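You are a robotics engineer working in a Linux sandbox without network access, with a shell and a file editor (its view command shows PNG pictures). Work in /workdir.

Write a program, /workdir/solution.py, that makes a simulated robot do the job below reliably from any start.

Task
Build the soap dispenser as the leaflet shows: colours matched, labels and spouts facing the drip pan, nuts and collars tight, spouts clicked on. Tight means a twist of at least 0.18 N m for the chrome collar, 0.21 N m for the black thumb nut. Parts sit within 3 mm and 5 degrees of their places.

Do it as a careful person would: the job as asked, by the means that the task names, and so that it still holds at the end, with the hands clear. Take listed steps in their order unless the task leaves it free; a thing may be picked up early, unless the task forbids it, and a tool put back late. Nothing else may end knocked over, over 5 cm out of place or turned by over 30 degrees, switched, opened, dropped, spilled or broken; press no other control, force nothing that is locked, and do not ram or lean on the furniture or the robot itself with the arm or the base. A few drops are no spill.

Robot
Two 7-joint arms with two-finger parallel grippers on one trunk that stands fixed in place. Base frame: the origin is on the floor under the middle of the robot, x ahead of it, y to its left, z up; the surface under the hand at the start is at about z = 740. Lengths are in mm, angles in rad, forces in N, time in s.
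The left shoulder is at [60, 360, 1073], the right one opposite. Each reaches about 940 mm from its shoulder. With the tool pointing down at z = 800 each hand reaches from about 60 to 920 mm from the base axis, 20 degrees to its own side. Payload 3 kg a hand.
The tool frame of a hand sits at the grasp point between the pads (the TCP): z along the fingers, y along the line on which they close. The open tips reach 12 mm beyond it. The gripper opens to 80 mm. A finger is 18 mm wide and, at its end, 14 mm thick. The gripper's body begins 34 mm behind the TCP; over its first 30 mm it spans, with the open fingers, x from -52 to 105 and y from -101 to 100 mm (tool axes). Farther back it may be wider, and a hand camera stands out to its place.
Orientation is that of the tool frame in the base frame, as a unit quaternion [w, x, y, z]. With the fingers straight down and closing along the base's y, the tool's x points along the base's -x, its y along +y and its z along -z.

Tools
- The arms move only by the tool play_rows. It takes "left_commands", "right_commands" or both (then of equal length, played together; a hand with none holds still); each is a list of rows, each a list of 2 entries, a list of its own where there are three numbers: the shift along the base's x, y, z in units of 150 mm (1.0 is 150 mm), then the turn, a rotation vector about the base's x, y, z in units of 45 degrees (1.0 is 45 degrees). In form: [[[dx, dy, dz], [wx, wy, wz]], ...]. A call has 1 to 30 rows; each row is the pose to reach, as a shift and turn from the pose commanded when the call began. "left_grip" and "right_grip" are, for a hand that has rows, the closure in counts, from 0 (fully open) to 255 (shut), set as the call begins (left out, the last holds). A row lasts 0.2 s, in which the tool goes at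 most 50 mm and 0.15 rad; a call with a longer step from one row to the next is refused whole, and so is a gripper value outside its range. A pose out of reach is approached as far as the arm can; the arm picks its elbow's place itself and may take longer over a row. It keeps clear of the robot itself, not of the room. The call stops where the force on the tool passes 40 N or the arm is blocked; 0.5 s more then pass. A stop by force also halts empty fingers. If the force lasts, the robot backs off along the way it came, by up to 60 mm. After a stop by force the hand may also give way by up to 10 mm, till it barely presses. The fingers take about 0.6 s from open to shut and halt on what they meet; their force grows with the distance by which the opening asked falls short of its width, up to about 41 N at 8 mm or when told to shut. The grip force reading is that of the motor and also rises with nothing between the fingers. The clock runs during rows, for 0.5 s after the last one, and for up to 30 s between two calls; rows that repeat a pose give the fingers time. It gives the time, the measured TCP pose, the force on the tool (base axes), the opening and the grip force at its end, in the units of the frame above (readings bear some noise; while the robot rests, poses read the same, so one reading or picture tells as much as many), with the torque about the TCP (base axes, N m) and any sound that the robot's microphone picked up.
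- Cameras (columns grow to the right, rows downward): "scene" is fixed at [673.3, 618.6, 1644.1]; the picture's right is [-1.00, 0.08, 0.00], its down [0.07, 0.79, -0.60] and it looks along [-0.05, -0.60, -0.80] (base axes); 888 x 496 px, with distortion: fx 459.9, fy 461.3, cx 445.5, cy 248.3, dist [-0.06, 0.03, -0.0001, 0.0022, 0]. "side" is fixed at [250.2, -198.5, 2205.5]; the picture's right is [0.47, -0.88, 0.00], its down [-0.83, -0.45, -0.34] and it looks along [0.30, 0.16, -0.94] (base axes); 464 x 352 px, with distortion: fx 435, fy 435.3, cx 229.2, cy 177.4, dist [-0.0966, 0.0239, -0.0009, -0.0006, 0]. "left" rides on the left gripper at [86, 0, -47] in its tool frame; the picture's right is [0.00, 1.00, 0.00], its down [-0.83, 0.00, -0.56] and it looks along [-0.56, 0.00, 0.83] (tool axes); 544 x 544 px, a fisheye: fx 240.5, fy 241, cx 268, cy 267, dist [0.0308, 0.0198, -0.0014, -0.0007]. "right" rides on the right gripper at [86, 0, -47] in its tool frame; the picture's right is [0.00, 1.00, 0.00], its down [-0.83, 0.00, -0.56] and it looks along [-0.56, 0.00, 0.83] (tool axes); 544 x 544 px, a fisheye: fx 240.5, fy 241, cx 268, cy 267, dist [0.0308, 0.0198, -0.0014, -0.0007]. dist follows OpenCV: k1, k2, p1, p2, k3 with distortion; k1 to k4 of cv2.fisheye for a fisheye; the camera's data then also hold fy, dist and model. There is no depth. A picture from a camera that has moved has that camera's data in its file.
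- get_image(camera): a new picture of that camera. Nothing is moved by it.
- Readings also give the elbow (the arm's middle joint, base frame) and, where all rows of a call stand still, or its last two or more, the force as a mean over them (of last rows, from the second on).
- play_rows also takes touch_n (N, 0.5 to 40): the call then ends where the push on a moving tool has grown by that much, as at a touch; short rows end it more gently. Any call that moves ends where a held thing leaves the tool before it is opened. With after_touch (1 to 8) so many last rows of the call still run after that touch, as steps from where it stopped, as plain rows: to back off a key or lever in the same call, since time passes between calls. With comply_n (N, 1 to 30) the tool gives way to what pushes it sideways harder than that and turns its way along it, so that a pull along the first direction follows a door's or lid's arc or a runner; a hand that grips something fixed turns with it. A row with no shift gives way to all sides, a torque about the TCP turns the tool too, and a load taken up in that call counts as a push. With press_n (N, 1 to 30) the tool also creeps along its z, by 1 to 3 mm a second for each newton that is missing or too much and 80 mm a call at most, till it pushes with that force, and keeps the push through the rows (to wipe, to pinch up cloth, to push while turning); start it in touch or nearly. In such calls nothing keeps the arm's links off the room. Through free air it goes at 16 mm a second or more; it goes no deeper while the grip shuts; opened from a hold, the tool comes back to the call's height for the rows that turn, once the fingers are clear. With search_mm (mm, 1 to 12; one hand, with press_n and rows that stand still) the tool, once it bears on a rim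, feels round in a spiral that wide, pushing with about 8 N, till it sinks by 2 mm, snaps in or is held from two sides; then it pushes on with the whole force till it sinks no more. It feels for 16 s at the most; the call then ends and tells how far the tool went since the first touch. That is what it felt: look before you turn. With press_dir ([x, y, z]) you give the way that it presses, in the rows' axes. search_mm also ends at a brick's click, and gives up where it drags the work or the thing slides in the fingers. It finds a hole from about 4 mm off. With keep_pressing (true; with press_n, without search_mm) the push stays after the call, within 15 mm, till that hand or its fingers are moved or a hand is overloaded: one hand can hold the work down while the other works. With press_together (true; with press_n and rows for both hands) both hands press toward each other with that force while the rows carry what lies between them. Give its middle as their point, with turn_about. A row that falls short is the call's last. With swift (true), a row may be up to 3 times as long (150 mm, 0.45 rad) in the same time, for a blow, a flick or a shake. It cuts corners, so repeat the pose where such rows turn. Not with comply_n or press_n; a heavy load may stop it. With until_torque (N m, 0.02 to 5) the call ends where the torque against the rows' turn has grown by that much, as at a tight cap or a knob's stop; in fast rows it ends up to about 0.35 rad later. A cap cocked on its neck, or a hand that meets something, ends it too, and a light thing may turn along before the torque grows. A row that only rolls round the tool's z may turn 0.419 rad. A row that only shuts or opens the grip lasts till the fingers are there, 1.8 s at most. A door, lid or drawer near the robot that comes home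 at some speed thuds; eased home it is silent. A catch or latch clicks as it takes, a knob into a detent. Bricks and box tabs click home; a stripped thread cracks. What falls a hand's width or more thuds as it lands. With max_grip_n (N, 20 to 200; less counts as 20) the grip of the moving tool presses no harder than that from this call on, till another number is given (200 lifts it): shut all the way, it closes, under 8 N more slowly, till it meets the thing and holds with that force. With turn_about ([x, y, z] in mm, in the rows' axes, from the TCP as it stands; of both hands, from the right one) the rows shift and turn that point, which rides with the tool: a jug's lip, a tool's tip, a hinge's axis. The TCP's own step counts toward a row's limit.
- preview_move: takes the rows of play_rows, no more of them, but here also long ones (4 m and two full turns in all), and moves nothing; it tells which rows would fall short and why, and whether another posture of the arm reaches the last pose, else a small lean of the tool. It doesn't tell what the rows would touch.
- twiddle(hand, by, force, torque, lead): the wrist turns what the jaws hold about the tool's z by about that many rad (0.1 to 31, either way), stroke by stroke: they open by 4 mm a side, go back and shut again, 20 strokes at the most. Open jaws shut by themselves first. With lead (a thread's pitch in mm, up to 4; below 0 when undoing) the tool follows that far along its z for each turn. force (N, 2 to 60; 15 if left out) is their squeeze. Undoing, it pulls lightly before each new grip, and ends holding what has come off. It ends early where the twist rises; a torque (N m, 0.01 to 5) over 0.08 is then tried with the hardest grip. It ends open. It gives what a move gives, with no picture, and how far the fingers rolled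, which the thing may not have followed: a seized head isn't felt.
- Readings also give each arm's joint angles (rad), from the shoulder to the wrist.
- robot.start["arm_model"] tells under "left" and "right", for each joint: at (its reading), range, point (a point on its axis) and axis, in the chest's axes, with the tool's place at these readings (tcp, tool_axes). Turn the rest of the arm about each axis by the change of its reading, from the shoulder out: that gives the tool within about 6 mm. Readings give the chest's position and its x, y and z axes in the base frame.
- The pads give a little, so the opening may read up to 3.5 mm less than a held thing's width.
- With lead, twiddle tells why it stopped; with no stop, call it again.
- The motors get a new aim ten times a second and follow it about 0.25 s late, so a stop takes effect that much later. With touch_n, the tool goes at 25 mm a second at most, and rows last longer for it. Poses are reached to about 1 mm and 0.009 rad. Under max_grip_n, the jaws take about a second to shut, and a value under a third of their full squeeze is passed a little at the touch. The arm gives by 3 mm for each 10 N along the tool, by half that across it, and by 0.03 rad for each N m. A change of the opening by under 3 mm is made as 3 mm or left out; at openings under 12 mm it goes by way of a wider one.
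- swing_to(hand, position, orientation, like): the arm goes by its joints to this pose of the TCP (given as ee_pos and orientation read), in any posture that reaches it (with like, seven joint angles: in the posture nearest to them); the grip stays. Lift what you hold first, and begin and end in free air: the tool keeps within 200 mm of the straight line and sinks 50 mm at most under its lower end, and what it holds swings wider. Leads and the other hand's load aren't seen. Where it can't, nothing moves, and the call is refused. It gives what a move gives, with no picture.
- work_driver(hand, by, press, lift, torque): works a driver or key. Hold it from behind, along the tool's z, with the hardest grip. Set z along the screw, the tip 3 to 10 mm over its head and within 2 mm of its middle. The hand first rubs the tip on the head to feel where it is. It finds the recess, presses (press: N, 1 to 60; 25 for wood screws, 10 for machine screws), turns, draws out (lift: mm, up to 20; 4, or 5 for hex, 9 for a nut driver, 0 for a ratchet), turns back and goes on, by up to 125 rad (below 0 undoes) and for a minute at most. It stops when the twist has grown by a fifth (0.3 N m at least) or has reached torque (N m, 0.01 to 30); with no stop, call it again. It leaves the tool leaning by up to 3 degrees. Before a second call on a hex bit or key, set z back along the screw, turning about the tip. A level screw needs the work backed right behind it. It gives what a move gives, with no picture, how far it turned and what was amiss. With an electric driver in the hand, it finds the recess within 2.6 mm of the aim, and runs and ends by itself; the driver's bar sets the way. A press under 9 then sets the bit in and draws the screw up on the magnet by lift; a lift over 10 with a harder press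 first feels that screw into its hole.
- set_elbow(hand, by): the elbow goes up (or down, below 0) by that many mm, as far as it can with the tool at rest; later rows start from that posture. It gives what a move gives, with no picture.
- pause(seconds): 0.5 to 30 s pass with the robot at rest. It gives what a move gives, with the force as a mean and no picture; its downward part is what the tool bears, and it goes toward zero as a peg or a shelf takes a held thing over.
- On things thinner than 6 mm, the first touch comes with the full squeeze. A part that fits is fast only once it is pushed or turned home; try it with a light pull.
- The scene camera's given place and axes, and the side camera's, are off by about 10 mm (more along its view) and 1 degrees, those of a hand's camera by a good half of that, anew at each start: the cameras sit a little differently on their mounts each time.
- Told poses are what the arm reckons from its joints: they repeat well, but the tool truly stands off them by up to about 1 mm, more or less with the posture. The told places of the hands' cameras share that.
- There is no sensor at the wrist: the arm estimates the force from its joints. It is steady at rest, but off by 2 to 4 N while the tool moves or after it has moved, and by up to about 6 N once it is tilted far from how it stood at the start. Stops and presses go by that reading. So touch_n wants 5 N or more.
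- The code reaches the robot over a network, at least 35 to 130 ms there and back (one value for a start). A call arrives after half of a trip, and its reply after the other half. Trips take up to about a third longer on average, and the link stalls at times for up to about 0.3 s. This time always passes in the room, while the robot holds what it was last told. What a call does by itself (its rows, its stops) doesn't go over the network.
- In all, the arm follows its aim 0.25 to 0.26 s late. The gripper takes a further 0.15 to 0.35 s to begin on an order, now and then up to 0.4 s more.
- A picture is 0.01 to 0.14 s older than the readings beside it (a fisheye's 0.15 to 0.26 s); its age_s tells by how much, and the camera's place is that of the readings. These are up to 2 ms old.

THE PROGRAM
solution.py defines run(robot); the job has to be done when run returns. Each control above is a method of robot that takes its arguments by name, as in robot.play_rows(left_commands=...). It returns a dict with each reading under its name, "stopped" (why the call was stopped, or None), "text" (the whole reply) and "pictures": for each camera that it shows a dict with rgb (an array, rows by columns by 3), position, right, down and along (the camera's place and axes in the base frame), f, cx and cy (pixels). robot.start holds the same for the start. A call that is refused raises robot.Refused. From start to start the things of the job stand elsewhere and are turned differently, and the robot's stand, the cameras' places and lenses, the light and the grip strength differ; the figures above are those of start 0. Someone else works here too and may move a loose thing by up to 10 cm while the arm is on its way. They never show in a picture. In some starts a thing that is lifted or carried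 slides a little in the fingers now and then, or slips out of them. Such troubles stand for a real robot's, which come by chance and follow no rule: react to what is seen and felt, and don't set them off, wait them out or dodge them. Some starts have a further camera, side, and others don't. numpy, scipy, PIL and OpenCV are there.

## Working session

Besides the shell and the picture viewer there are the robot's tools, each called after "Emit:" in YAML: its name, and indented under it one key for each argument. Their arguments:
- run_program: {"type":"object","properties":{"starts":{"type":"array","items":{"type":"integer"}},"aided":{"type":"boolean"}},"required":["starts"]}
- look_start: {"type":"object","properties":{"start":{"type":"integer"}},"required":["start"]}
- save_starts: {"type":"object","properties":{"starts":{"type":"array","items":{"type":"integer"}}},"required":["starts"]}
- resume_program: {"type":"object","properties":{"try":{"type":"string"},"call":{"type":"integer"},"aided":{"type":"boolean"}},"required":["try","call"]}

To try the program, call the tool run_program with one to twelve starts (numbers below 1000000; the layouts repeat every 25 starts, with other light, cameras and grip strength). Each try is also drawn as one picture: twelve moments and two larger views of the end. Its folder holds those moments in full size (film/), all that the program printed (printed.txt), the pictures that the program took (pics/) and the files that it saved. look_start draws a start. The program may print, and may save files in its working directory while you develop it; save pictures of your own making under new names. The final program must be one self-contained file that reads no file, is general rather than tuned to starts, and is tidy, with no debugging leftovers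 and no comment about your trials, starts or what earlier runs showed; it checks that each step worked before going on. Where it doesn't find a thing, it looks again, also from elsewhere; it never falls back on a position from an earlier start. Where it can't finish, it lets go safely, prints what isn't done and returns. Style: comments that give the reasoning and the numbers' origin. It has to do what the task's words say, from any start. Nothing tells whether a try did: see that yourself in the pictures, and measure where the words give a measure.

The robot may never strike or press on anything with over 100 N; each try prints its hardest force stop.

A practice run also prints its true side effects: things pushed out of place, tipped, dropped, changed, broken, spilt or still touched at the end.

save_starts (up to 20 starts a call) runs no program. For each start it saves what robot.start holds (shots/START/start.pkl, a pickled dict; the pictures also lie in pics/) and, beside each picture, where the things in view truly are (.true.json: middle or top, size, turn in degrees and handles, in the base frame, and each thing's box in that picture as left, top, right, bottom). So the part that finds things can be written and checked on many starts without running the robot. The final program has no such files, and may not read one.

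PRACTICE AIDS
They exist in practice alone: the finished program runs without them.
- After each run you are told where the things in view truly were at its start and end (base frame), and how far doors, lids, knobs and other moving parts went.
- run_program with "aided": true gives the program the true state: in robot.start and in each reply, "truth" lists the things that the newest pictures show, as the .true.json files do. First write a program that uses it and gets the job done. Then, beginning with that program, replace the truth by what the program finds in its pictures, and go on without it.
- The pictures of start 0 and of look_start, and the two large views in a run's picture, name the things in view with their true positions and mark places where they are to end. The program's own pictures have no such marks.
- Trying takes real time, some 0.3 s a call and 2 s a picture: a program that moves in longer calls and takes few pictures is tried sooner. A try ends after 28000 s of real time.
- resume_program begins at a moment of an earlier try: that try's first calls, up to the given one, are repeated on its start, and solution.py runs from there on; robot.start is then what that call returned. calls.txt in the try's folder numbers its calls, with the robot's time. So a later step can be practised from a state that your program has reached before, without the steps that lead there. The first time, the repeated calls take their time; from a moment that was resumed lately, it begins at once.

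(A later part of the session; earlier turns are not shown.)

```bash
cd /workdir && wc -l src/*.py && cat src/10_geometry.py src/20_parts.py
```

```text
   258 src/10_geometry.py
   233 src/20_parts.py
   234 src/30_vision.py
   126 src/32_search.py
   373 src/34_world.py
   176 src/40_arm.py
   285 src/50_plan.py
   239 src/55_scout.py
   409 src/60_job.py
  2333 total
import contextlib
import copy
import itertools
import types

import cv2
import numpy as np
from scipy import ndimage
from scipy.optimize import linprog
from scipy.spatial.transform import Rotation
from scipy.stats import siegelslopes

# --------------------------------------------------------------------------------------------
# Geometry. Lengths are in mm, angles in degrees unless said otherwise; a pose is a 4 x 4 matrix.
# --------------------------------------------------------------------------------------------

X, Y, Z = np.eye(3)


def unit(v):
    v = np.asarray(v, float)
    return v / (np.linalg.norm(v, axis=-1, keepdims=True) + 1e-12)


def pose(position=(0, 0, 0), axes=np.eye(3)):
    T = np.eye(4)
    T[:3, :3], T[:3, 3] = axes, position
    return T


def shift(*by):
    return pose(by if len(by) == 3 else by[0])


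def raised(T, by):
    return shift(0, 0, by) @ T


def turn(axis, degrees):
    return pose(axes=Rotation.from_rotvec(unit(axis) * np.radians(degrees)).as_matrix())


def inverse(T):
    return pose(-T[:3, :3].T @ T[:3, 3], T[:3, :3].T)


def place(T, points):
    return np.asarray(points, float) @ T[:3, :3].T + T[:3, 3]


def about(point, T):
    """The motion T, with its turn taken about a point instead of the origin."""
    return shift(point) @ T @ shift(-np.asarray(point, float))


def screw(step):
    """The pose for a shift (mm) and a rotation vector (rad), given as six numbers."""
    return pose(step[:3], Rotation.from_rotvec(step[3:6]).as_matrix())


def rotation_vector(T):
    return Rotation.from_matrix(T[:3, :3]).as_rotvec()


def unscrew(T):
    return np.r_[T[:3, 3], rotation_vector(T)]


def angle_between(a, b):
    return np.degrees(np.arccos(np.clip(unit(a) @ unit(b), -1, 1)))


def swing(a, b):
    """The shortest turn that takes direction a to direction b."""
    axis = np.cross(a, b)
    if np.linalg.norm(axis) < 1e-9:
        axis = np.cross(a, X if abs(unit(a)[0]) < 0.9 else Y)
    return turn(axis, angle_between(a, b))


def apart(A, B):
    """How far two poses differ: (mm, degrees)."""
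    return np.linalg.norm(A[:3, 3] - B[:3, 3]), np.degrees(np.linalg.norm(rotation_vector(inverse(A) @ B)))


def heading(v):
    return np.degrees(np.arctan2(v[1], v[0]))


def wrap(degrees):
    return (degrees + 180) % 360 - 180


class Solids:
    """Boxes and cylinders (round about their z). They hide things and stand in the hand's way."""

    def __init__(self, frames=(), halves=(), rounds=(), fillets=()):
        self.frames = np.array(frames, float).reshape(-1, 4, 4)
        self.halves = np.array(halves, float).reshape(-1, 3)
        self.rounds = np.array(rounds, bool)
        self.fillets = np.array(fillets, float)

    def __add__(self, other):
        return Solids(*(np.concatenate([getattr(self, k), getattr(other, k)])
                        for k in ("frames", "halves", "rounds", "fillets")))

    def at(self, T):
        return Solids(T @ self.frames, self.halves, self.rounds, self.fillets)

    def only(self, keep):
        return Solids(self.frames[keep], self.halves[keep], self.rounds[keep], self.fillets[keep])

    def local(self, points):
        return (points[None] - self.frames[:, None, :3, 3]) @ self.frames[:, :3, :3]

    def distance(self, points):
        """For each point, the distance to the nearest solid; below 0 inside one."""
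        if not len(self.frames) or not len(points):
            return np.full(len(points), 1e3)
        p = np.abs(self.local(points))
        q = p - self.halves[:, None]
        r = self.rounds
        q[r, :, 0] = np.hypot(p[r, :, 0], p[r, :, 1]) - self.halves[r, :1]
        q[r, :, 1] = -1e3
        outside = np.sqrt((np.maximum(q, 0) ** 2).sum(-1))
        return (outside + np.minimum(q.max(-1), 0)).min(0)

    def cut(self, points, ends, grow):
        """Where the ways from the points to the ends enter and leave each solid, from 0 to 1."""
        half = np.maximum(self.halves + np.reshape(grow, (-1, 1)), 0.05)[:, None]
        a = self.local(points)
        d = self.local(ends) - a
        d[np.abs(d) < 1e-9] = 1e-9
        t0, t1 = (-half - a) / d, (half - a) / d
        enter, leave = np.minimum(t0, t1).max(-1), np.maximum(t0, t1).min(-1)
        r = self.rounds
        if r.any():
            aa, dd = a[r, :, :2], d[r, :, :2]
            qa, qb = (dd * dd).sum(-1), (aa * dd).sum(-1)
            disc = qb * qb - qa * ((aa * aa).sum(-1) - half[r, :, 0] ** 2)
            root = np.sqrt(np.maximum(disc, 0))
            enter[r] = np.where(disc > 0, np.maximum(enter[r], (-qb - root) / qa), np.inf)
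            leave[r] = np.minimum(leave[r], (-qb + root) / qa)
        return enter, leave

    def hide(self, points, eye, grow=0.0):
        """Which of the points cannot be seen from the eye."""
        if not len(self.frames) or not len(points):
            return np.zeros(len(points), bool)
        # Only solids near the bundle of sight lines need the exact test.
        middle = points.mean(0)
        to_eye = eye - middle
        centres = self.frames[:, :3, 3] - middle
        along = np.clip(centres @ to_eye / (to_eye @ to_eye), 0, 1)
        off = np.linalg.norm(centres - along[:, None] * to_eye, axis=1)
        spread = np.linalg.norm(points - middle, axis=1).max()
        near = self.only(off < spread + np.linalg.norm(self.halves, axis=1) + abs(grow))
        # A solid shrinks by a little more than its fillet takes off a corner (0.3 r), so that it
        # does not hide its own edges.
        enter, leave = near.cut(points, eye[None], grow - 0.2 - 0.32 * near.fillets)
        return ((enter < leave) & (leave > 0) & (enter < 1)).any(0)

    def skin(self, spacing):
        """Points spread over the solids' surfaces."""
        out = []
        for frame, half, is_round in zip(self.frames, self.halves, self.rounds):
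            axes = [np.linspace(-h, h, int(np.ceil(2 * h / spacing)) + 1) for h in half]
            if is_round:
                rings = [(half[0], z) for z in axes[2]]
                rings += [(r, z) for r in np.arange(0, half[0] - 1, spacing) for z in (-half[2], half[2])]
                for r, z in rings:
                    a = np.linspace(0, 2 * np.pi, int(2 * np.pi * r / spacing) + 4, endpoint=False)
                    out.append(place(frame, np.stack([r * np.cos(a), r * np.sin(a), z + 0 * a], 1)))
            else:
                p = np.stack(np.meshgrid(*axes), -1).reshape(-1, 3)
                out.append(place(frame, p[(np.abs(p) > half - 1e-6).any(1)]))
        return np.concatenate(out) if out else np.zeros((0, 3))


class Shape:
    """A part's model: points along the edges that pictures show, and the solids it is made of.

    Each edge point has a tangent, the normals of the two faces that meet there, and a radius by
    which the edge is rounded. The side of a cylinder is its axis with that radius and no faces.
    """

    def __init__(self, spacing=2.5):
        self.spacing = spacing
        self.edges = np.zeros((0, 14))
        self.solids = Solids()

    def add(self, points, tangent, face1, face2, radius=0.0, crease=True):
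        n = len(points)
        columns = [np.broadcast_to(c, (n, 3)) for c in (points, tangent, face1, face2)]
        self.edges = np.vstack([self.edges, np.column_stack(columns + [np.full(n, radius), np.full(n, crease)])])

    def line(self, a, b, face1, face2, radius=0.0, crease=True):
        a, b = np.array(a, float), np.array(b, float)
        n = max(1, int(np.linalg.norm(b - a) / self.spacing + 0.537))
        self.add(a + np.outer((np.arange(n) + 0.5) / n, b - a), unit(b - a), face1, face2, radius, crease)

    def ring(self, radius, z, up, outward=1, fillet=0.0, centre=(0, 0), crease=True):
        """The rim of a cylinder's end (facing up or down), or of a hole in it (outward = -1)."""
        n = max(10, int(2 * np.pi * radius / self.spacing + 0.537))
        a = (np.arange(n) + 0.5) * 2 * np.pi / n
        out = np.stack([np.cos(a), np.sin(a), 0 * a], 1)
        self.add(out * (radius - outward * fillet) + [*centre, z - up * fillet], np.cross(Z, out),
                 outward * out, up * Z, fillet, crease)

    def block(self, low, high, fillet=0.0, frame=np.eye(4), is_round=False):
        low, high = np.array(low, float), np.array(high, float)
        self.solids += Solids([frame @ shift((low + high) / 2)], [(high - low) / 2], [is_round], [fillet])

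    def box(self, low, high, fillet=0.0, frame=np.eye(4), crease=True, foot=True, solid=True):
        if solid:
            self.block(low, high, fillet, frame)
        inner = np.array([np.add(low, fillet), np.subtract(high, fillet)], float)
        for k, i, j in itertools.product(range(3), range(2), range(2)):
            u, v = (k + 1) % 3, (k + 2) % 3
            ends = inner.copy()
            ends[:, u], ends[:, v] = inner[i, u], inner[j, v]
            if foot or ends[1, 2] > inner[0, 2]:
                self.line(*place(frame, ends), (2 * i - 1) * frame[:3, u], (2 * j - 1) * frame[:3, v], fillet, crease)

    def cylinder(self, radius, z0, z1, fillet=0.0, centre=(0, 0), ends=(-1, 1), sides=True):
        cx, cy = centre
        self.block((cx - radius, cy - radius, z0), (cx + radius, cy + radius, z1), fillet, is_round=True)
        for up in ends:
            self.ring(radius, z1 if up > 0 else z0, up, 1, fillet, centre)
        if sides:
            bottom, top = (cx, cy, z0 + fillet), (cx, cy, z1 - fillet)
            self.line(bottom, top, 0 * Z, 0 * Z, radius)
            self.line(top, bottom, 0 * Z, 0 * Z, radius)

    def join(self, other, T):
        e = other.edges
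        turned = [e[:, k:k + 3] @ T[:3, :3].T for k in (3, 6, 9)]
        self.edges = np.vstack([self.edges, np.column_stack([place(T, e[:, :3]), *turned, e[:, 12:]])])
        self.solids += other.solids.at(T)

    def contour(self, T, eye):
        """The edges that face the eye: points, tangents, outward normals, and which are outline."""
        e = self.edges
        points, tangent, face1, face2, radius = e[:, :3], e[:, 3:6], e[:, 6:9], e[:, 9:12], e[:, 12:13]
        sight = place(inverse(T), eye) - points
        across = sight - tangent * (sight * tangent).sum(1, keepdims=True)
        side = unit(np.cross(tangent, sight))
        both = face1 + face2
        side[(side * both).sum(1) < 0] *= -1
        front1, front2 = (face1 * sight).sum(1) > 0, (face2 * sight).sum(1) > 0
        outline = (front1 != front2) | ~both.any(1)
        # A rounded edge shows where the sight line grazes it.
        sine = np.minimum(radius / np.linalg.norm(across, axis=1, keepdims=True), 0.9)
        grazed = side * np.sqrt(1 - sine ** 2) + unit(across) * sine
        points = points + radius * np.where(outline[:, None], grazed, unit(both))
        keep = outline | (front1 & front2 & (e[:, 13] > 0))
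        R = T[:3, :3]
        return place(T, points[keep]), tangent[keep] @ R.T, side[keep] @ R.T, outline[keep], np.flatnonzero(keep)


# --------------------------------------------------------------------------------------------
# The kit. Sizes were measured in close-up pictures. A part's frame has z up and x away from the
# drip pan, as it sits in the dispenser.
# --------------------------------------------------------------------------------------------

TABLE, MAT = 740.0, 8.0                    # the table's height (from the task), the mat's thickness
PITCH, POSTS = 72.0, 130.0                 # from the middle pocket to the next, and to a post
POCKETS = {"green": PITCH, "orange": 0.0, "purple": -PITCH}      # as on the leaflet

# Where the kit's holders keep its parts, in the mat's frame.
HOLDERS = {"bar": [(123, 0, 12)], "tile": [(-120, y, 0) for y in (205, 275, 345)], "pump": [(110, y, 94) for y in (-230, -285, -340)]}

# Rows of points on a flask's label and on a tile's lettering; and the four turns that leave the
# part's outline as it is, but not its label.
LABELS = {"flask": (np.array([[(-24.5, y, z) for y in np.linspace(-10, 10, 7)] for z in np.linspace(38, 71, 9)]),
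                    np.array([turn(Z, 90 * k) for k in range(4)])),
          "tile": (np.array([[(-2.0, y, z) for y in np.linspace(-16, 16, 33)] for z in (17, 18, 19)]),
                   np.array([np.eye(4)] + [about((0, 0, 14), turn(axis, 180)) for axis in (Z, X, Y)]))}

# By how much a threaded part sinks till it is tight, the thread's pitch, the TCP's height over the
# tight part (the pads then cover it from first to last), its width, and the twist asked for (N m).
THREADS = {"nut": types.SimpleNamespace(sink=6.9, pitch=1.25, height=16, width=27, twist=0.21),
           "collar": types.SimpleNamespace(sink=5.5, pitch=2.75, height=18, width=34, twist=0.18)}


def hand_solids(gap):
    """The gripper in its tool frame: fingers (the first four solids), body, camera and wrist."""
    s = Shape()
    for side in (np.eye(4), turn(Z, 180)):
        s.block((-9, gap / 2, -7), (9, gap / 2 + 14.5, 12.25), frame=side)
        s.block((-10.5, gap / 2 + 1, -36), (10.5, gap / 2 + 26, -7), frame=side)
    s.block((-22, -102, -110), (22, 102, -34))
    s.block((-52, -17, -78), (-22, 17, -42))
    s.block((-45, -45, -210), (45, 45, -105), is_round=True)
    s.block((22, -17, -80), (105, 17, -47))
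    return s.solids


def pads_shape():
    """The outline of the two black pads at full opening, as the hand's camera sees it."""
    s = Shape(1)
    for side in (1, -1):
        corners = np.array([(8.8, 43, 9.5), (8.8, 49.6, 9.5), (8.8, 49.6, -4.95),
                            (-10.35, 49.6, -4.95), (-10.35, 43, -4.95)]) * (1, side, 1)
        for a, b in zip(corners, corners[1:]):
            s.line(a + unit(b - a), b - unit(b - a), X - Z, Z - X)
    return s


def mat_shape():
    s = Shape(12)
    s.box((-160, -390, -MAT), (160, 390, 0), foot=False)
    return s


def bench_shape():
    """In the mat's frame: the table, the mat, and what is fixed on and beside it."""
    s = Shape()
    s.block((-194, -594, -60), (420, 594, -MAT))
    s.block((-160, -390, -MAT), (160, 390, 0))
    s.block((90, -368, 90), (130, -202, 94))                     # the pump rack
    for y in (-368, -206):
        s.block((90, y, 0), (130, y + 4, 90))
    for y in (205, 275, 345):                                    # tile holders
        s.block((-125, y - 25, 0), (-115, y + 25, 9))
    for y in (-100, 100):                                        # the bar's rests
        s.block((105, y - 5, 0), (141, y + 5, 12))
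    for y in (-215, -280, -345):                                 # pegs
        s.block((22, y - 3, 0), (28, y + 3, 9), is_round=True)
    s.block((72, 426, -MAT), (360, 610, 70))                     # the tub of cloths
    s.block((95, 440, 70), (330, 595, 85))
    return s


def leaflet_shape():
    """An A3 sheet on a stand that slopes by 60 degrees, with 10 mm to spare at each side."""
    s = Shape(12)
    s.box((0, -220, -5), (305, 220, 1), frame=turn(Y, -60))
    s.block((-5, -220, 0), (5, 220, 8))
    return s


def base_shape():
    s = Shape(5)
    s.box((-100.4, -146.2, -12), (31.1, 146.2, 0), 1, crease=False)
    for y in POCKETS.values():
        for k in range(4):
            wall = shift(0, y, 0) @ turn(Z, 90 * k)
            s.block((25, -27.6, 0), (27.6, 27.6, 20.5), frame=wall)      # its flared lip shows no sharp edge
        for x in (-40, -32):                                     # the walls of the tile's slot
            s.block((x, y - 25, 0), (x + 2, y + 25, 10))
    for y in (-POSTS, POSTS):
        s.spacing = 4
        s.cylinder(8, 0, 90, centre=(0, y), ends=(1,))
        s.spacing = 2
        s.cylinder(4, 90, 107, 0.5, centre=(0, y), ends=(1,))
    return s


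def bar_shape():
    s = Shape(5)
    s.box((-21, -145, 0), (21, 145, 5), 0.3, solid=False)
    s.spacing = 3
    for y in POCKETS.values():
        s.ring(13, 5, 1, -1, centre=(0, y))
    for y in (-POSTS, POSTS):
        s.ring(4.2, 5, 1, -1, centre=(0, y))
    for x in (-21, 13):
        s.block((x, -145, 0), (x + 8, 145, 5))
    for y0, y1 in ((-145, -85.5), (-58.5, -13.5), (13.5, 58.5), (85.5, 145)):
        s.block((-13, y0, 0), (13, y1, 5))
    return s


def pan_shape():
    s = Shape(4)
    s.box((-23.5, -95, 0), (23.5, 95, 14), 1, crease=False, solid=False)
    s.block((-23.5, -95, 0), (23.5, 95, 4), 1)
    for k, (u, v) in enumerate([(23.5, 95), (95, 23.5)] * 2):
        s.block((u - 3, -v, 0), (u, v, 14), 1, turn(Z, 90 * k))
    return s


def grid_shape():
    s = Shape(6)
    for x in np.linspace(-18, 18, 5):
        s.box((x - 1.5, -87, 0), (x + 1.5, 87, 8), foot=abs(x) > 17)
    s.spacing = 2
    for y in (-91, -2, 87):
        s.box((-19.5, y, 0), (19.5, y + 4, 8), foot=y != -2)
    s.box((-2, -12, 8), (2, 12, 20), foot=False)
    return s


def tile_shape():
    s = Shape(2)
    s.box((-2, -22, 0), (2, 22, 28), 0.5, crease=False)
    return s


def flask_shape():
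    s = Shape(3)
    s.box((-24, -24, 0), (24, 24, 90), 5, crease=False)
    s.spacing = 2
    s.cylinder(12, 90, 111, 0.7, ends=(1,))
    s.ring(8.5, 111, 1, -1)
    return s


def pump_shape():
    """The origin is under the flange."""
    s = Shape(1.5)
    s.cylinder(4, 11, 31, 0.5, ends=(1,))
    s.cylinder(7, 2, 11, 0.5, ends=(1,))
    s.cylinder(12, 0, 2, 0.3)
    s.spacing = 3
    s.cylinder(7.5, -26, 0, ends=(-1,))
    s.cylinder(2.5, -90, -26, ends=())
    return s


def collar_shape():
    """Its side is a mirror and shows no edges; its top does."""
    s = Shape(2)
    s.block((-17, -17, 0), (17, 17, 17), 1, is_round=True)
    s.ring(16, 18, 1)
    s.ring(7.6, 18, 1, -1)
    return s


def nut_shape():
    """A knurled disc on a hub."""
    s = Shape(2)
    s.cylinder(8, 0, 4, ends=(-1,))
    s.cylinder(13.5, 4, 14.5, 0.5)
    s.ring(4, 14.5, 1, -1)
    s.ring(4, 0, -1, -1)
    return s


def spout_shape():
    s = Shape(2)
    s.cylinder(11.75, 0, 23, 1)
    s.ring(4.5, 0, -1, -1)
    s.box((-57.5, -3.8, -3.5), (-10, 3.8, 3.5), 0.5, shift(0, 0, 18.6) @ turn(Y, -3.5), crease=False)
    return s


class Kind:
    """What is known of a kind of part.

    entry: how far over its place it can first catch on a rim. fold: in how many turns about z it
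    is the same part (0: in any turn); looks: the same for its outline alone. lying: the turns that
    bring it to rest in other ways than upright. seen: the evidence that it has to reach, which is
    more than other things of the kit give for its shape.
    """

    def __init__(self, name, shape, entry=0.0, fold=1, looks=None, tone=None, lying=(), seen=0.3):
        self.name, self.shape, self.entry, self.fold, self.tone, self.seen = name, shape, entry, fold, tone, seen
        self.looks = fold if looks is None else looks
        self.label, self.likes = LABELS.get(name, (None, np.eye(4)[None]))
        self.skin = shape.solids.skin(3 if np.ptp(shape.edges[:, :3]) < 350 else 40)
        self.middle = (self.skin.min(0) + self.skin.max(0)) / 2
        self.radius = np.linalg.norm(self.skin - self.middle, axis=1).max()
        self.rests = [self.resting(R) for R in (np.eye(4), *lying)]
        self.stands = name not in ("tile", "pump")               # these need a holder to stay upright
        self.unheld = [rest for rest in self.rests if self.stands or abs(rest[2, 2]) < 0.5]

    def resting(self, R):
        """The pose that is turned so and has its lowest point at height 0."""
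        return shift(0, 0, -place(R, self.skin)[:, 2].min()) @ R

    def nearest_rest(self, T):
        """The way of resting that is nearest to a pose, be it turned about its z to a like outline."""
        spins = np.arange(self.looks) * 360 / self.looks if self.looks else [heading(T[2]) - 90]
        return max((rest @ turn(Z, -spin) for rest in self.rests for spin in spins), key=lambda rest: rest[2, :3] @ T[2, :3])


KINDS = {kind.name: kind for kind in (
    Kind("leaflet", leaflet_shape()),
    Kind("base", base_shape()),
    Kind("pan", pan_shape(), 5, 2, seen=0.55),
    Kind("grid", grid_shape(), 10.5, 2, seen=0.37),
    Kind("tile", tile_shape(), 8, 1, 2, lying=[turn(Y, 90), turn(Y, -90), turn(Y, 180)]),
    Kind("flask", flask_shape(), 21, 1, 4, lying=[turn(X, 90)]),
    Kind("bar", bar_shape(), 21, 2, seen=0.5),
    Kind("nut", nut_shape(), 5, 0, tone="black", lying=[turn(X, 90), turn(X, 180)]),
    Kind("pump", pump_shape(), 26, 0, lying=[turn(X, 84)]),
    Kind("collar", collar_shape(), 9, 0, seen=0.5),
    # On its side a spout rests on its cylinder and the tip of its arm; upside down, on its top.
    Kind("spout", spout_shape(), 11, lying=[turn(Y, -8) @ turn(X, 90), turn(Y, -8) @ turn(X, -90), turn(X, 180)]))}
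```

```bash
cd /workdir && cat src/60_job.py
```

```text
# --------------------------------------------------------------------------------------------
# The job.
# --------------------------------------------------------------------------------------------

TOUCH = 6.0                  # N: over the 4 N by which the force reading errs in a move


class Job(Scout):
    def steps(self):
        """Give each part its place. Returns the parts in the leaflet's order."""
        w = self.world
        by_side = lambda parts: sorted(parts, key=lambda part: 0 if part.T is None else -part.T[1, 3])
        steps = [(w.pan, w.base, (-70, 0, 0)), (w.grid, w.pan, (0, 0, 3.8)),
                 *((tile, w.base, (-35, tile.y, 0)) for tile in w.tiles),
                 *((flask, w.base, (0, flask.y, 0)) for flask in w.flasks), (w.bar, w.base, (0, 0, 90.5)),
                 *((nut, w.base, (0, y, 95.5)) for nut, y in zip(by_side(w.nuts), (POSTS, -POSTS))),
                 *((part, flask, (0, 0, z)) for parts, z in ((by_side(w.pumps), 111), (by_side(w.collars), 99), (w.spouts, 131))
                   for part, flask in zip(parts, w.flasks))]
        for part, host, offset in steps:
            part.host, part.on_host = host, shift(offset)
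        return [part for part, _, _ in steps]

    def build(self):
        world = self.world
        self.begin()
        if self.missing():                 # what stands where isn't known could be knocked over
            self.search_table(self.survey())
        self.find(world.base)
        world.base.placed = True
        order = self.steps()
        # The step that is due is always the first one not done, so what gets knocked out is put back.
        for _ in range(len(order) + 6):
            to_come = [part for part in order if not part.done]
            if to_come:
                self.bring(to_come[0], to_come)
            else:
                points = np.concatenate([place(part.T, part.shape.edges[::len(part.shape.edges) // 4, :3]) for part in order])
                self.confirm([world.base, *order], self.look_round(points, 4, (HIGH + 45, HIGH + 90)))
                if all(part.done for part in order):
                    return

    def bring(self, part, to_come=(), away=()):
        """Put a part in its place and make it fast, in as many moves as that takes. Given points
        to keep away from, only set it aside."""
        troubles = []
        for _ in range(20):
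            try:
                if self.advance(part, to_come, away):
                    return
            except (Trouble, self.robot.Refused) as trouble:
                print(f"{part.name}: {trouble}")
                self.let_go()
                troubles.append(type(trouble))
                if len(troubles) == 8 or troubles.count(Missing) == 2:
                    break
        raise Trouble(f"the {part.name} could not be put in its place")

    def advance(self, part, to_come, away):
        """Do the next thing that a part needs. Returns whether that was the last."""
        self.find(part)
        if not part.upright and not part.inspected:
            self.inspect(part)
        if part.faces is not None and not len(away):
            self.look_for_label(part)
        # A part that only fell into its place may be caught just over it: it is put in anew.
        part.placed = part.placed or (part.fitted and part.sits)
        if part.placed:
            if not part.done:
                self.tighten(part)
            return True
        if part.kind.name in ("flask", "pump"):                  # these are what gets in the hand's way
            self.make_room(to_come)
        # What leans is set on its foot first, and so is a part whose label is still hidden.
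        move = self.next_move(part, len(away) or part.faces is not None or (part.kind.stands and not part.upright), away)
        if not move:
            return False
        try:
            if not self.approach(part, move):
                return False
            self.pick(part, move)
            if move.final:
                self.rake(move.arm, to_come)
                self.fit_in(part, move)
            else:
                self.set_down(move.arm, move.to)
        except (Trouble, self.robot.Refused) as trouble:
            if not isinstance(trouble, Slip):                    # another grip may do better
                part.misses.append(move.start @ move.grasp)
            raise
        return len(away) > 0 or part.done

    # ---- Making room

    def effort(self, part, *without):
        """How awkward it is to take a part where it is; infinite if it can't be done."""
        return self.planner.take(part, self.world.relief(part, *without))[1].min()

    def make_room(self, to_come):
        """Set aside now what the hand could no longer get at when its turn comes."""
        for k, part in enumerate(to_come[1:], 1):
            if part.T is None and part.last is not None:
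                self.review(place(part.last, part.kind.middle))
            if part.T is not None:
                with self.world.supposing({other: other.seat for other in to_come[:k]}):
                    shut_in = np.isinf(self.effort(part))
                if shut_in and np.isfinite(self.effort(part)):
                    self.bring(part, away=[part.middle])

    def next_move(self, part, aside, away):
        """A move for the part; if there is none, a loose part that is in the way is set aside first."""
        move = self.planner.plan(part, part.seat, aside, away)
        if move:
            return move
        gaps = {other: other.solids.distance(part.middle[None])[0] for other in self.world.loose(part)}
        near = [other for other in sorted(gaps, key=gaps.get)[:5] if gaps[other] < 125]
        options = []
        for group in [[other] for other in near] + [near[:k] for k in range(2, len(near) + 1)]:
            with self.world.supposing(dict.fromkeys(group)):
                if freed := self.planner.plan(part, part.seat, aside, away):
                    options.append((freed.cost + Planner.STAGE * len(group), freed.to, group))
        for _, to, group in sorted(options, key=lambda option: option[0]):
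            needed = np.concatenate([place(T, part.kind.skin[::len(part.kind.skin) // 20]) for T in (part.T, to)])
            for other in group:
                if self.planner.plan(other, other.seat, True, needed):
                    self.bring(other, away=needed)
                    return None
        part.ghosts.append(part.middle)
        part.lose()
        raise Trouble("no hand can get at it")

    def rake(self, arm, to_come):
        """With a pump in hand, push out into the open what stands in too tight a nook for a hand."""
        world = self.world
        for part in world.loose() if arm.part in world.pumps else ():
            if part in to_come and part.kind.radius < 45 and np.isinf(self.effort(part, *world.loose())):
                for _ in range(6):
                    push = self.effort(part, *world.loose()) > 7 and self.planner.push(arm, part)
                    if not push:
                        break
                    self.travel(arm, raised(push[0], 35))
                    if self.lower(arm, push[0], 1.5) < 3:
                        arm.line(push[1], 5, touch_n=TOUCH)
                    arm.line(raised(arm.pose, 45), DESCENT, rest=2)
                    if not arm.holding:
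                        raise Slip()
                    view = self.look(arm)
                    self.check_hold(arm, view)
                    self.inspect(part, [view])

    # ---- Taking

    def lower(self, arm, T, enough):
        """Go straight down towards a pose until a touch. Returns how far over it the hand ends. The
        force reading can err by as much as a touch, so one that comes too early is tried again."""
        for _ in range(5):
            before = arm.pose[2, 3]
            stopped = arm.line(T, 5, touch_n=TOUCH)
            short = arm.pose[2, 3] - T[2, 3]
            if arm.part and not arm.holding:
                raise Slip()
            if not stopped and short > 1.5:                      # it bears on something: ease off
                arm.play([raised(arm.pose, short - 0.5)])
            if not stopped or short <= enough or before - arm.pose[2, 3] < 0.8:
                break
        return short

    def approach(self, part, move):
        """Go over the part and look again. Returns whether the planned move still holds."""
        view = self.look(move.arm, raised(move.start @ move.grasp, HOVER), move.opening)
        evidence, T = self.world.refine(part, part.T, [view], FLAT, CLOSE_UP)
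        if part.kind.fold == 0 and part.upright:                 # a round part keeps the turn it was given
            T = shift(T[:3, 3] - part.T[:3, 3]) @ part.T
        if not part.inspected and (evidence < 1.2 * part.kind.seen or part.off(T) > 3):
            self.inspect(part)
            return False
        # One picture tells distance and turn poorly; the earlier ones make up for that. If it was
        # seen a moment ago and shows little from here, the fingers hide it.
        if evidence > part.kind.seen:
            T = self.world.refine(part, part.T, [view, *part.views], FLAT, CLOSE_UP)[1]
            if part.kind.fold == 0 and part.upright:
                T = shift(T[:3, 3] - part.T[:3, 3]) @ part.T
            moved, move.start, part.T = part.off(T), T @ inverse(part.T) @ move.start, T
            return moved < 3.5
        return True

    def pick(self, part, move):
        arm, tool = move.arm, move.start @ move.grasp
        arm.width, rise = move.width, self.planner.rise(part, part.T, self.world.relief(part)) + 10
        arm.line(raised(tool, HOVER - 8))
        blocked = self.lower(arm, tool, 1.5) > 2.5
        if not blocked:
            arm.grip(0, max_grip_n=200)
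        if blocked or not arm.holding:
            gap = arm.gap
            arm.grip(move.opening)
            arm.line(raised(arm.pose, HOVER), DESCENT)
            part.ghosts.append(part.middle)
            part.lose()
            raise Trouble("the hand met something on its way down" if blocked else f"the jaws shut to {gap} mm, not {move.width}")
        # The pads centre the part and square it up; along them it stays as it was seen.
        x, _, z, _, tip, _ = unscrew(inverse(arm.pose) @ tool)
        arm.part, arm.hold, arm.origin = part, screw(np.array([x, 0, z, 0, tip, 0])) @ inverse(move.grasp), move.start
        part.last, part.T, part.fitted, part.turned, part.ghosts = part.T, None, False, 0.0, []
        arm.line(raised(arm.pose, rise), DESCENT)
        if not arm.holding:
            raise Slip()

    # ---- Putting

    def check_hold(self, arm, view):
        """A part may have slid down or tipped between the pads, and a spout may have turned."""
        part, T = arm.part, arm.pose @ arm.hold
        closing = arm.pose[:3, 1]
        axes = np.transpose([unit(np.cross(closing, Z)), closing, unit(np.cross(np.cross(closing, Z), closing))])
        doubt = 0.7, 0.3, 4, 0.3, 5, 3 if part in self.world.spouts else 0.5
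        evidence, seen = self.world.refine(part, T, [view], doubt, CLOSE_UP, axes)
        with self.world.supposing({part: T}):
            if part.off(seen) > 1.5 and evidence > max(self.world.evidence(part, T, [view]) + 0.1, part.kind.seen):
                arm.hold = inverse(arm.pose) @ seen

    def check_host(self, part, view):
        """Whether the place for a part is still about where it was. One picture doesn't tell the
        base's place better than the survey did, unless it has been pushed. A flask or the pan has
        play, and is fitted anew."""
        world = self.world
        evidence, T = world.refine_base([view])
        moved = np.linalg.norm(place(T @ inverse(world.base.T), part.seat[:3, 3]) - part.seat[:3, 3])
        if evidence > world.base.kind.seen and 3 < moved < 7:
            world.move(world.base, T)
        if part.host is not world.base:
            sign, T = world.refine(part.host, part.host.T, [view], (1, 1, 0.1, 0.1, 0.1, 1))
            world.move(part.host, T if sign > part.host.kind.seen else part.host.T)
        return evidence > 0.15 and moved < 7

    def release(self, arm):
        """Open and rise straight. The part is taken to be where the hand held it."""
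        part, T = arm.part, arm.pose @ arm.hold
        arm.grip(min(max(arm.width + 12, 13), 80))
        arm.part, part.T, part.views, part.inspected = None, T, [], False
        arm.line(arm.drawn_in(raised(arm.pose, HOVER)), DESCENT, rest=2)

    def set_down(self, arm, T):
        part = arm.part
        rise = self.planner.rise(part, T, self.world.relief()) + 20
        self.check_hold(arm, self.look(arm, raised(T @ inverse(arm.hold), rise)))
        tool = T @ inverse(arm.hold)
        arm.line(raised(tool, rise - 3))
        if abs(T[2, 2]) > 0.99 and not part.kind.stands:         # into a holder
            self.insert(arm, tool)
        else:
            self.lower(arm, raised(tool, -7), 10)
        short = arm.pose[2, 3] - tool[2, 3]
        self.release(arm)
        if abs(short) > 4 or not part.upright:
            # Let go of on its edge or on something else, it falls onto its nearest side.
            rest = part.kind.nearest_rest(part.T)
            part.T = about(part.middle, swing((part.T @ inverse(rest))[:3, 2], Z)) @ part.T
        part.T = raised(part.T, place(T, part.kind.skin)[:, 2].min() - place(part.T, part.kind.skin)[:, 2].min())

    def insert(self, arm, tool):
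        """Lower a part into its place; where it catches on the rim, feel or tap round the spot. It
        is in once it is well under the rim: it may have slid down a few mm in the fingers."""
        kind = arm.part.kind
        self.lower(arm, raised(tool, kind.entry + 3), 1)
        taps = [(0, 0)] + [(radius, 60 * k + 30 * ring) for ring, radius in enumerate((1.1, 2.2)) for k in range(6)]
        for radius, towards in taps:
            aim = shift(radius * leaning(90, towards)) @ tool
            if radius:
                arm.play([raised(arm.pose, 3), raised(aim, arm.pose[2, 3] + 3 - aim[2, 3])])
            over = self.lower(arm, raised(aim, -7), 9) - 7
            # Feeling round bears on the rim all the while, so it is only for parts that go into the base itself.
            if not radius and min(kind.entry / 2, 5) <= over < kind.entry + 5 and kind.name in ("pan", "tile", "nut"):
                arm.play([raised(arm.pose, 1)])
                arm.feel()
                over = arm.pose[2, 3] - tool[2, 3]
            if over < min(kind.entry / 2, 5) and arm.holding:
                return True
        return False

    def snap(self, arm, tool):
        """Push a spout home. It takes about 12 N, by which the arm gives some 7 mm."""
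        self.lower(arm, raised(tool, arm.part.kind.entry + 3), 1)
        for depth in (8, 12):
            arm.play(between(arm.pose, raised(tool, -depth), 3) + [raised(tool, -depth), raised(tool, -depth / 2), tool], touch_n=24)
            arm.part.tight = "snap" in self.readings["heard"]
            if arm.part.tight or arm.pose[2, 3] > tool[2, 3] + 6:
                break
        return arm.part.tight

    def fit_in(self, part, move):
        arm, spin = move.arm, inverse(part.seat) @ move.to
        rise = self.planner.rise(part, part.seat, self.world.relief()) + 18
        view = self.look(arm, raised(part.seat @ spin @ inverse(arm.hold), rise))
        self.check_hold(arm, view)
        with self.world.supposing({part: arm.pose @ arm.hold}):                  # it hides what is behind it
            as_known = self.check_host(part, view)
        if as_known or part.retried:
            tool = part.seat @ spin @ inverse(arm.hold)
            arm.line(raised(tool, rise - 4))
            if self.snap(arm, tool) if part in self.world.spouts else self.insert(arm, tool):
                self.release(arm)
                part.fitted = True
                return self.verify(part, [self.look(arm)])
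            arm.line(raised(tool, rise), DESCENT)
        self.let_go()
        self.measure_hosts(part)
        part.retried = True
        raise Trouble("it does not go in" if as_known else "its place is not as it was seen before")

    def verify(self, part, views):
        """See that a part sits in its place: from over it and, where that leaves a doubt, from all round."""
        world, part.T = self.world, part.seat
        evidence, T = world.refine(part, part.seat, views, SNUG)
        if evidence < part.kind.seen:
            views = self.close_ups(part)
            evidence, T = world.refine(part, part.seat, views, SNUG)
            if evidence < 0.8 * part.kind.seen and not part.tight:
                part.lose()
                raise Trouble("it does not sit in its place")
        part.T = T
        if part.kind.label is not None:
            if world.label_shares(part, views)[0, 1] < 0.15:
                views = self.look_at_face(part, part.T)
            bare, weight = world.label_shares(part, views)[0]
            if weight > 0.08 and bare > 0.26 * weight:
                part.lose()
                raise Trouble("its label is not in front")
        part.placed = True

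    def let_go(self):
        """After trouble: put back what is still held, and note what is not."""
        for arm in self.arms:
            part = arm.part
            if part and arm.holding:
                try:
                    self.set_down(arm, arm.origin)
                except (Trouble, self.robot.Refused) as trouble:
                    print(f"{part.name}: {trouble}")
            if arm.part:
                self.release(arm)
                part.lose()

    # ---- Screwing

    def stroke(self, arm, thread, most, test):
        """Shut on a threaded part, turn it by up to so much, and let go. Returns how far the hand
        turned and the twist (N m) that the part held against it in the end, or None for no part."""
        start, arm.width = arm.twist(arm.pose), thread.width
        # At this squeeze the pads slip at some 0.6 N m: well over what is asked, and no thread strips.
        arm.grip(0, max_grip_n=25)
        found = arm.holding
        if found and not test:
            arm.roll(most, 20, thread.pitch, until_torque=0.35)
        if found:
            arm.roll(12, 3, thread.pitch)
        turned, torque, joint = start - arm.twist(arm.pose), arm.read("ft_torque")[2], arm.read("joint angles")[6]
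        arm.grip(thread.width + 10)
        # The torque reading is rough. The wrist gives by 0.03 rad for each N m, and how far it
        # springs back as the jaws open tells the twist better.
        twist = 0.25 * (torque - arm.read("ft_torque")[2]) + 0.75 * arm.side * (joint - arm.read("joint angles")[6]) / 0.03
        return (turned, twist) if found else None

    def tighten(self, part):
        """Turn a nut or a collar, stroke by stroke, until it holds against the fingers twice running."""
        thread = THREADS[part.kind.name]
        aim, full = tool_at(place(part.seat, (0, 0, thread.height - thread.sink))), 360 * thread.sink / thread.pitch
        arm = max(self.arms, key=lambda arm: arm.posture(aim)[0])
        first = arm.side * np.degrees(arm.last_joint.mean()) + 125
        tool = aim @ turn(Z, arm.twist(aim) - first)
        self.look(arm, arm.drawn_in(raised(tool, HOVER - 15)), thread.width + 12)
        found, held = self.lower(arm, tool, 1.5) < 2.5, 0
        while found and held < 2 and part.turned < full + 900:
            at = first - arm.twist(arm.pose)
            if at > 200:
                arm.roll(-at, 23, thread.pitch)
                at = 0
                if apart(arm.pose, tool)[0] > 0.8:
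                    arm.play([tool])
            if found := self.stroke(arm, thread, 235 - at, held):
                part.turned, held = part.turned + found[0], held + 1 if found[1] > 0.8 * thread.twist else 0
        # One that binds before its thread is run down is cocked, and is taken off again.
        part.tight = held == 2 and part.turned > 0.6 * full
        if found and not part.tight:
            self.readings.update(self.robot.twiddle(hand=arm.name, by=-np.radians(min(part.turned, full) + 90), lead=-thread.pitch))
            arm.grip(thread.width + 10)
            part.fitted = False
        arm.line(arm.drawn_in(raised(arm.pose, HOVER - 15)), DESCENT)
        if not part.tight:
            part.lose()
            self.measure_hosts(part)
            raise Trouble("it does not run down its thread" if found else "the fingers do not find it on its thread")
        part.T = part.seat


def run(robot):
    cv2.setNumThreads(1)
    job = Job(robot)
    try:
        job.build()
    except (Trouble, robot.Refused) as trouble:
        print(f"Stopped: {trouble}.")
        job.let_go()
    for arm in job.arms:
        with contextlib.suppress(Trouble, robot.Refused):
            job.park(arm)
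    undone = [part.name for part in job.world.parts if not part.done and part is not job.world.leaflet]
    print("Not done: " + ", ".join(undone) + "." if undone else "The dispenser is built.")
```

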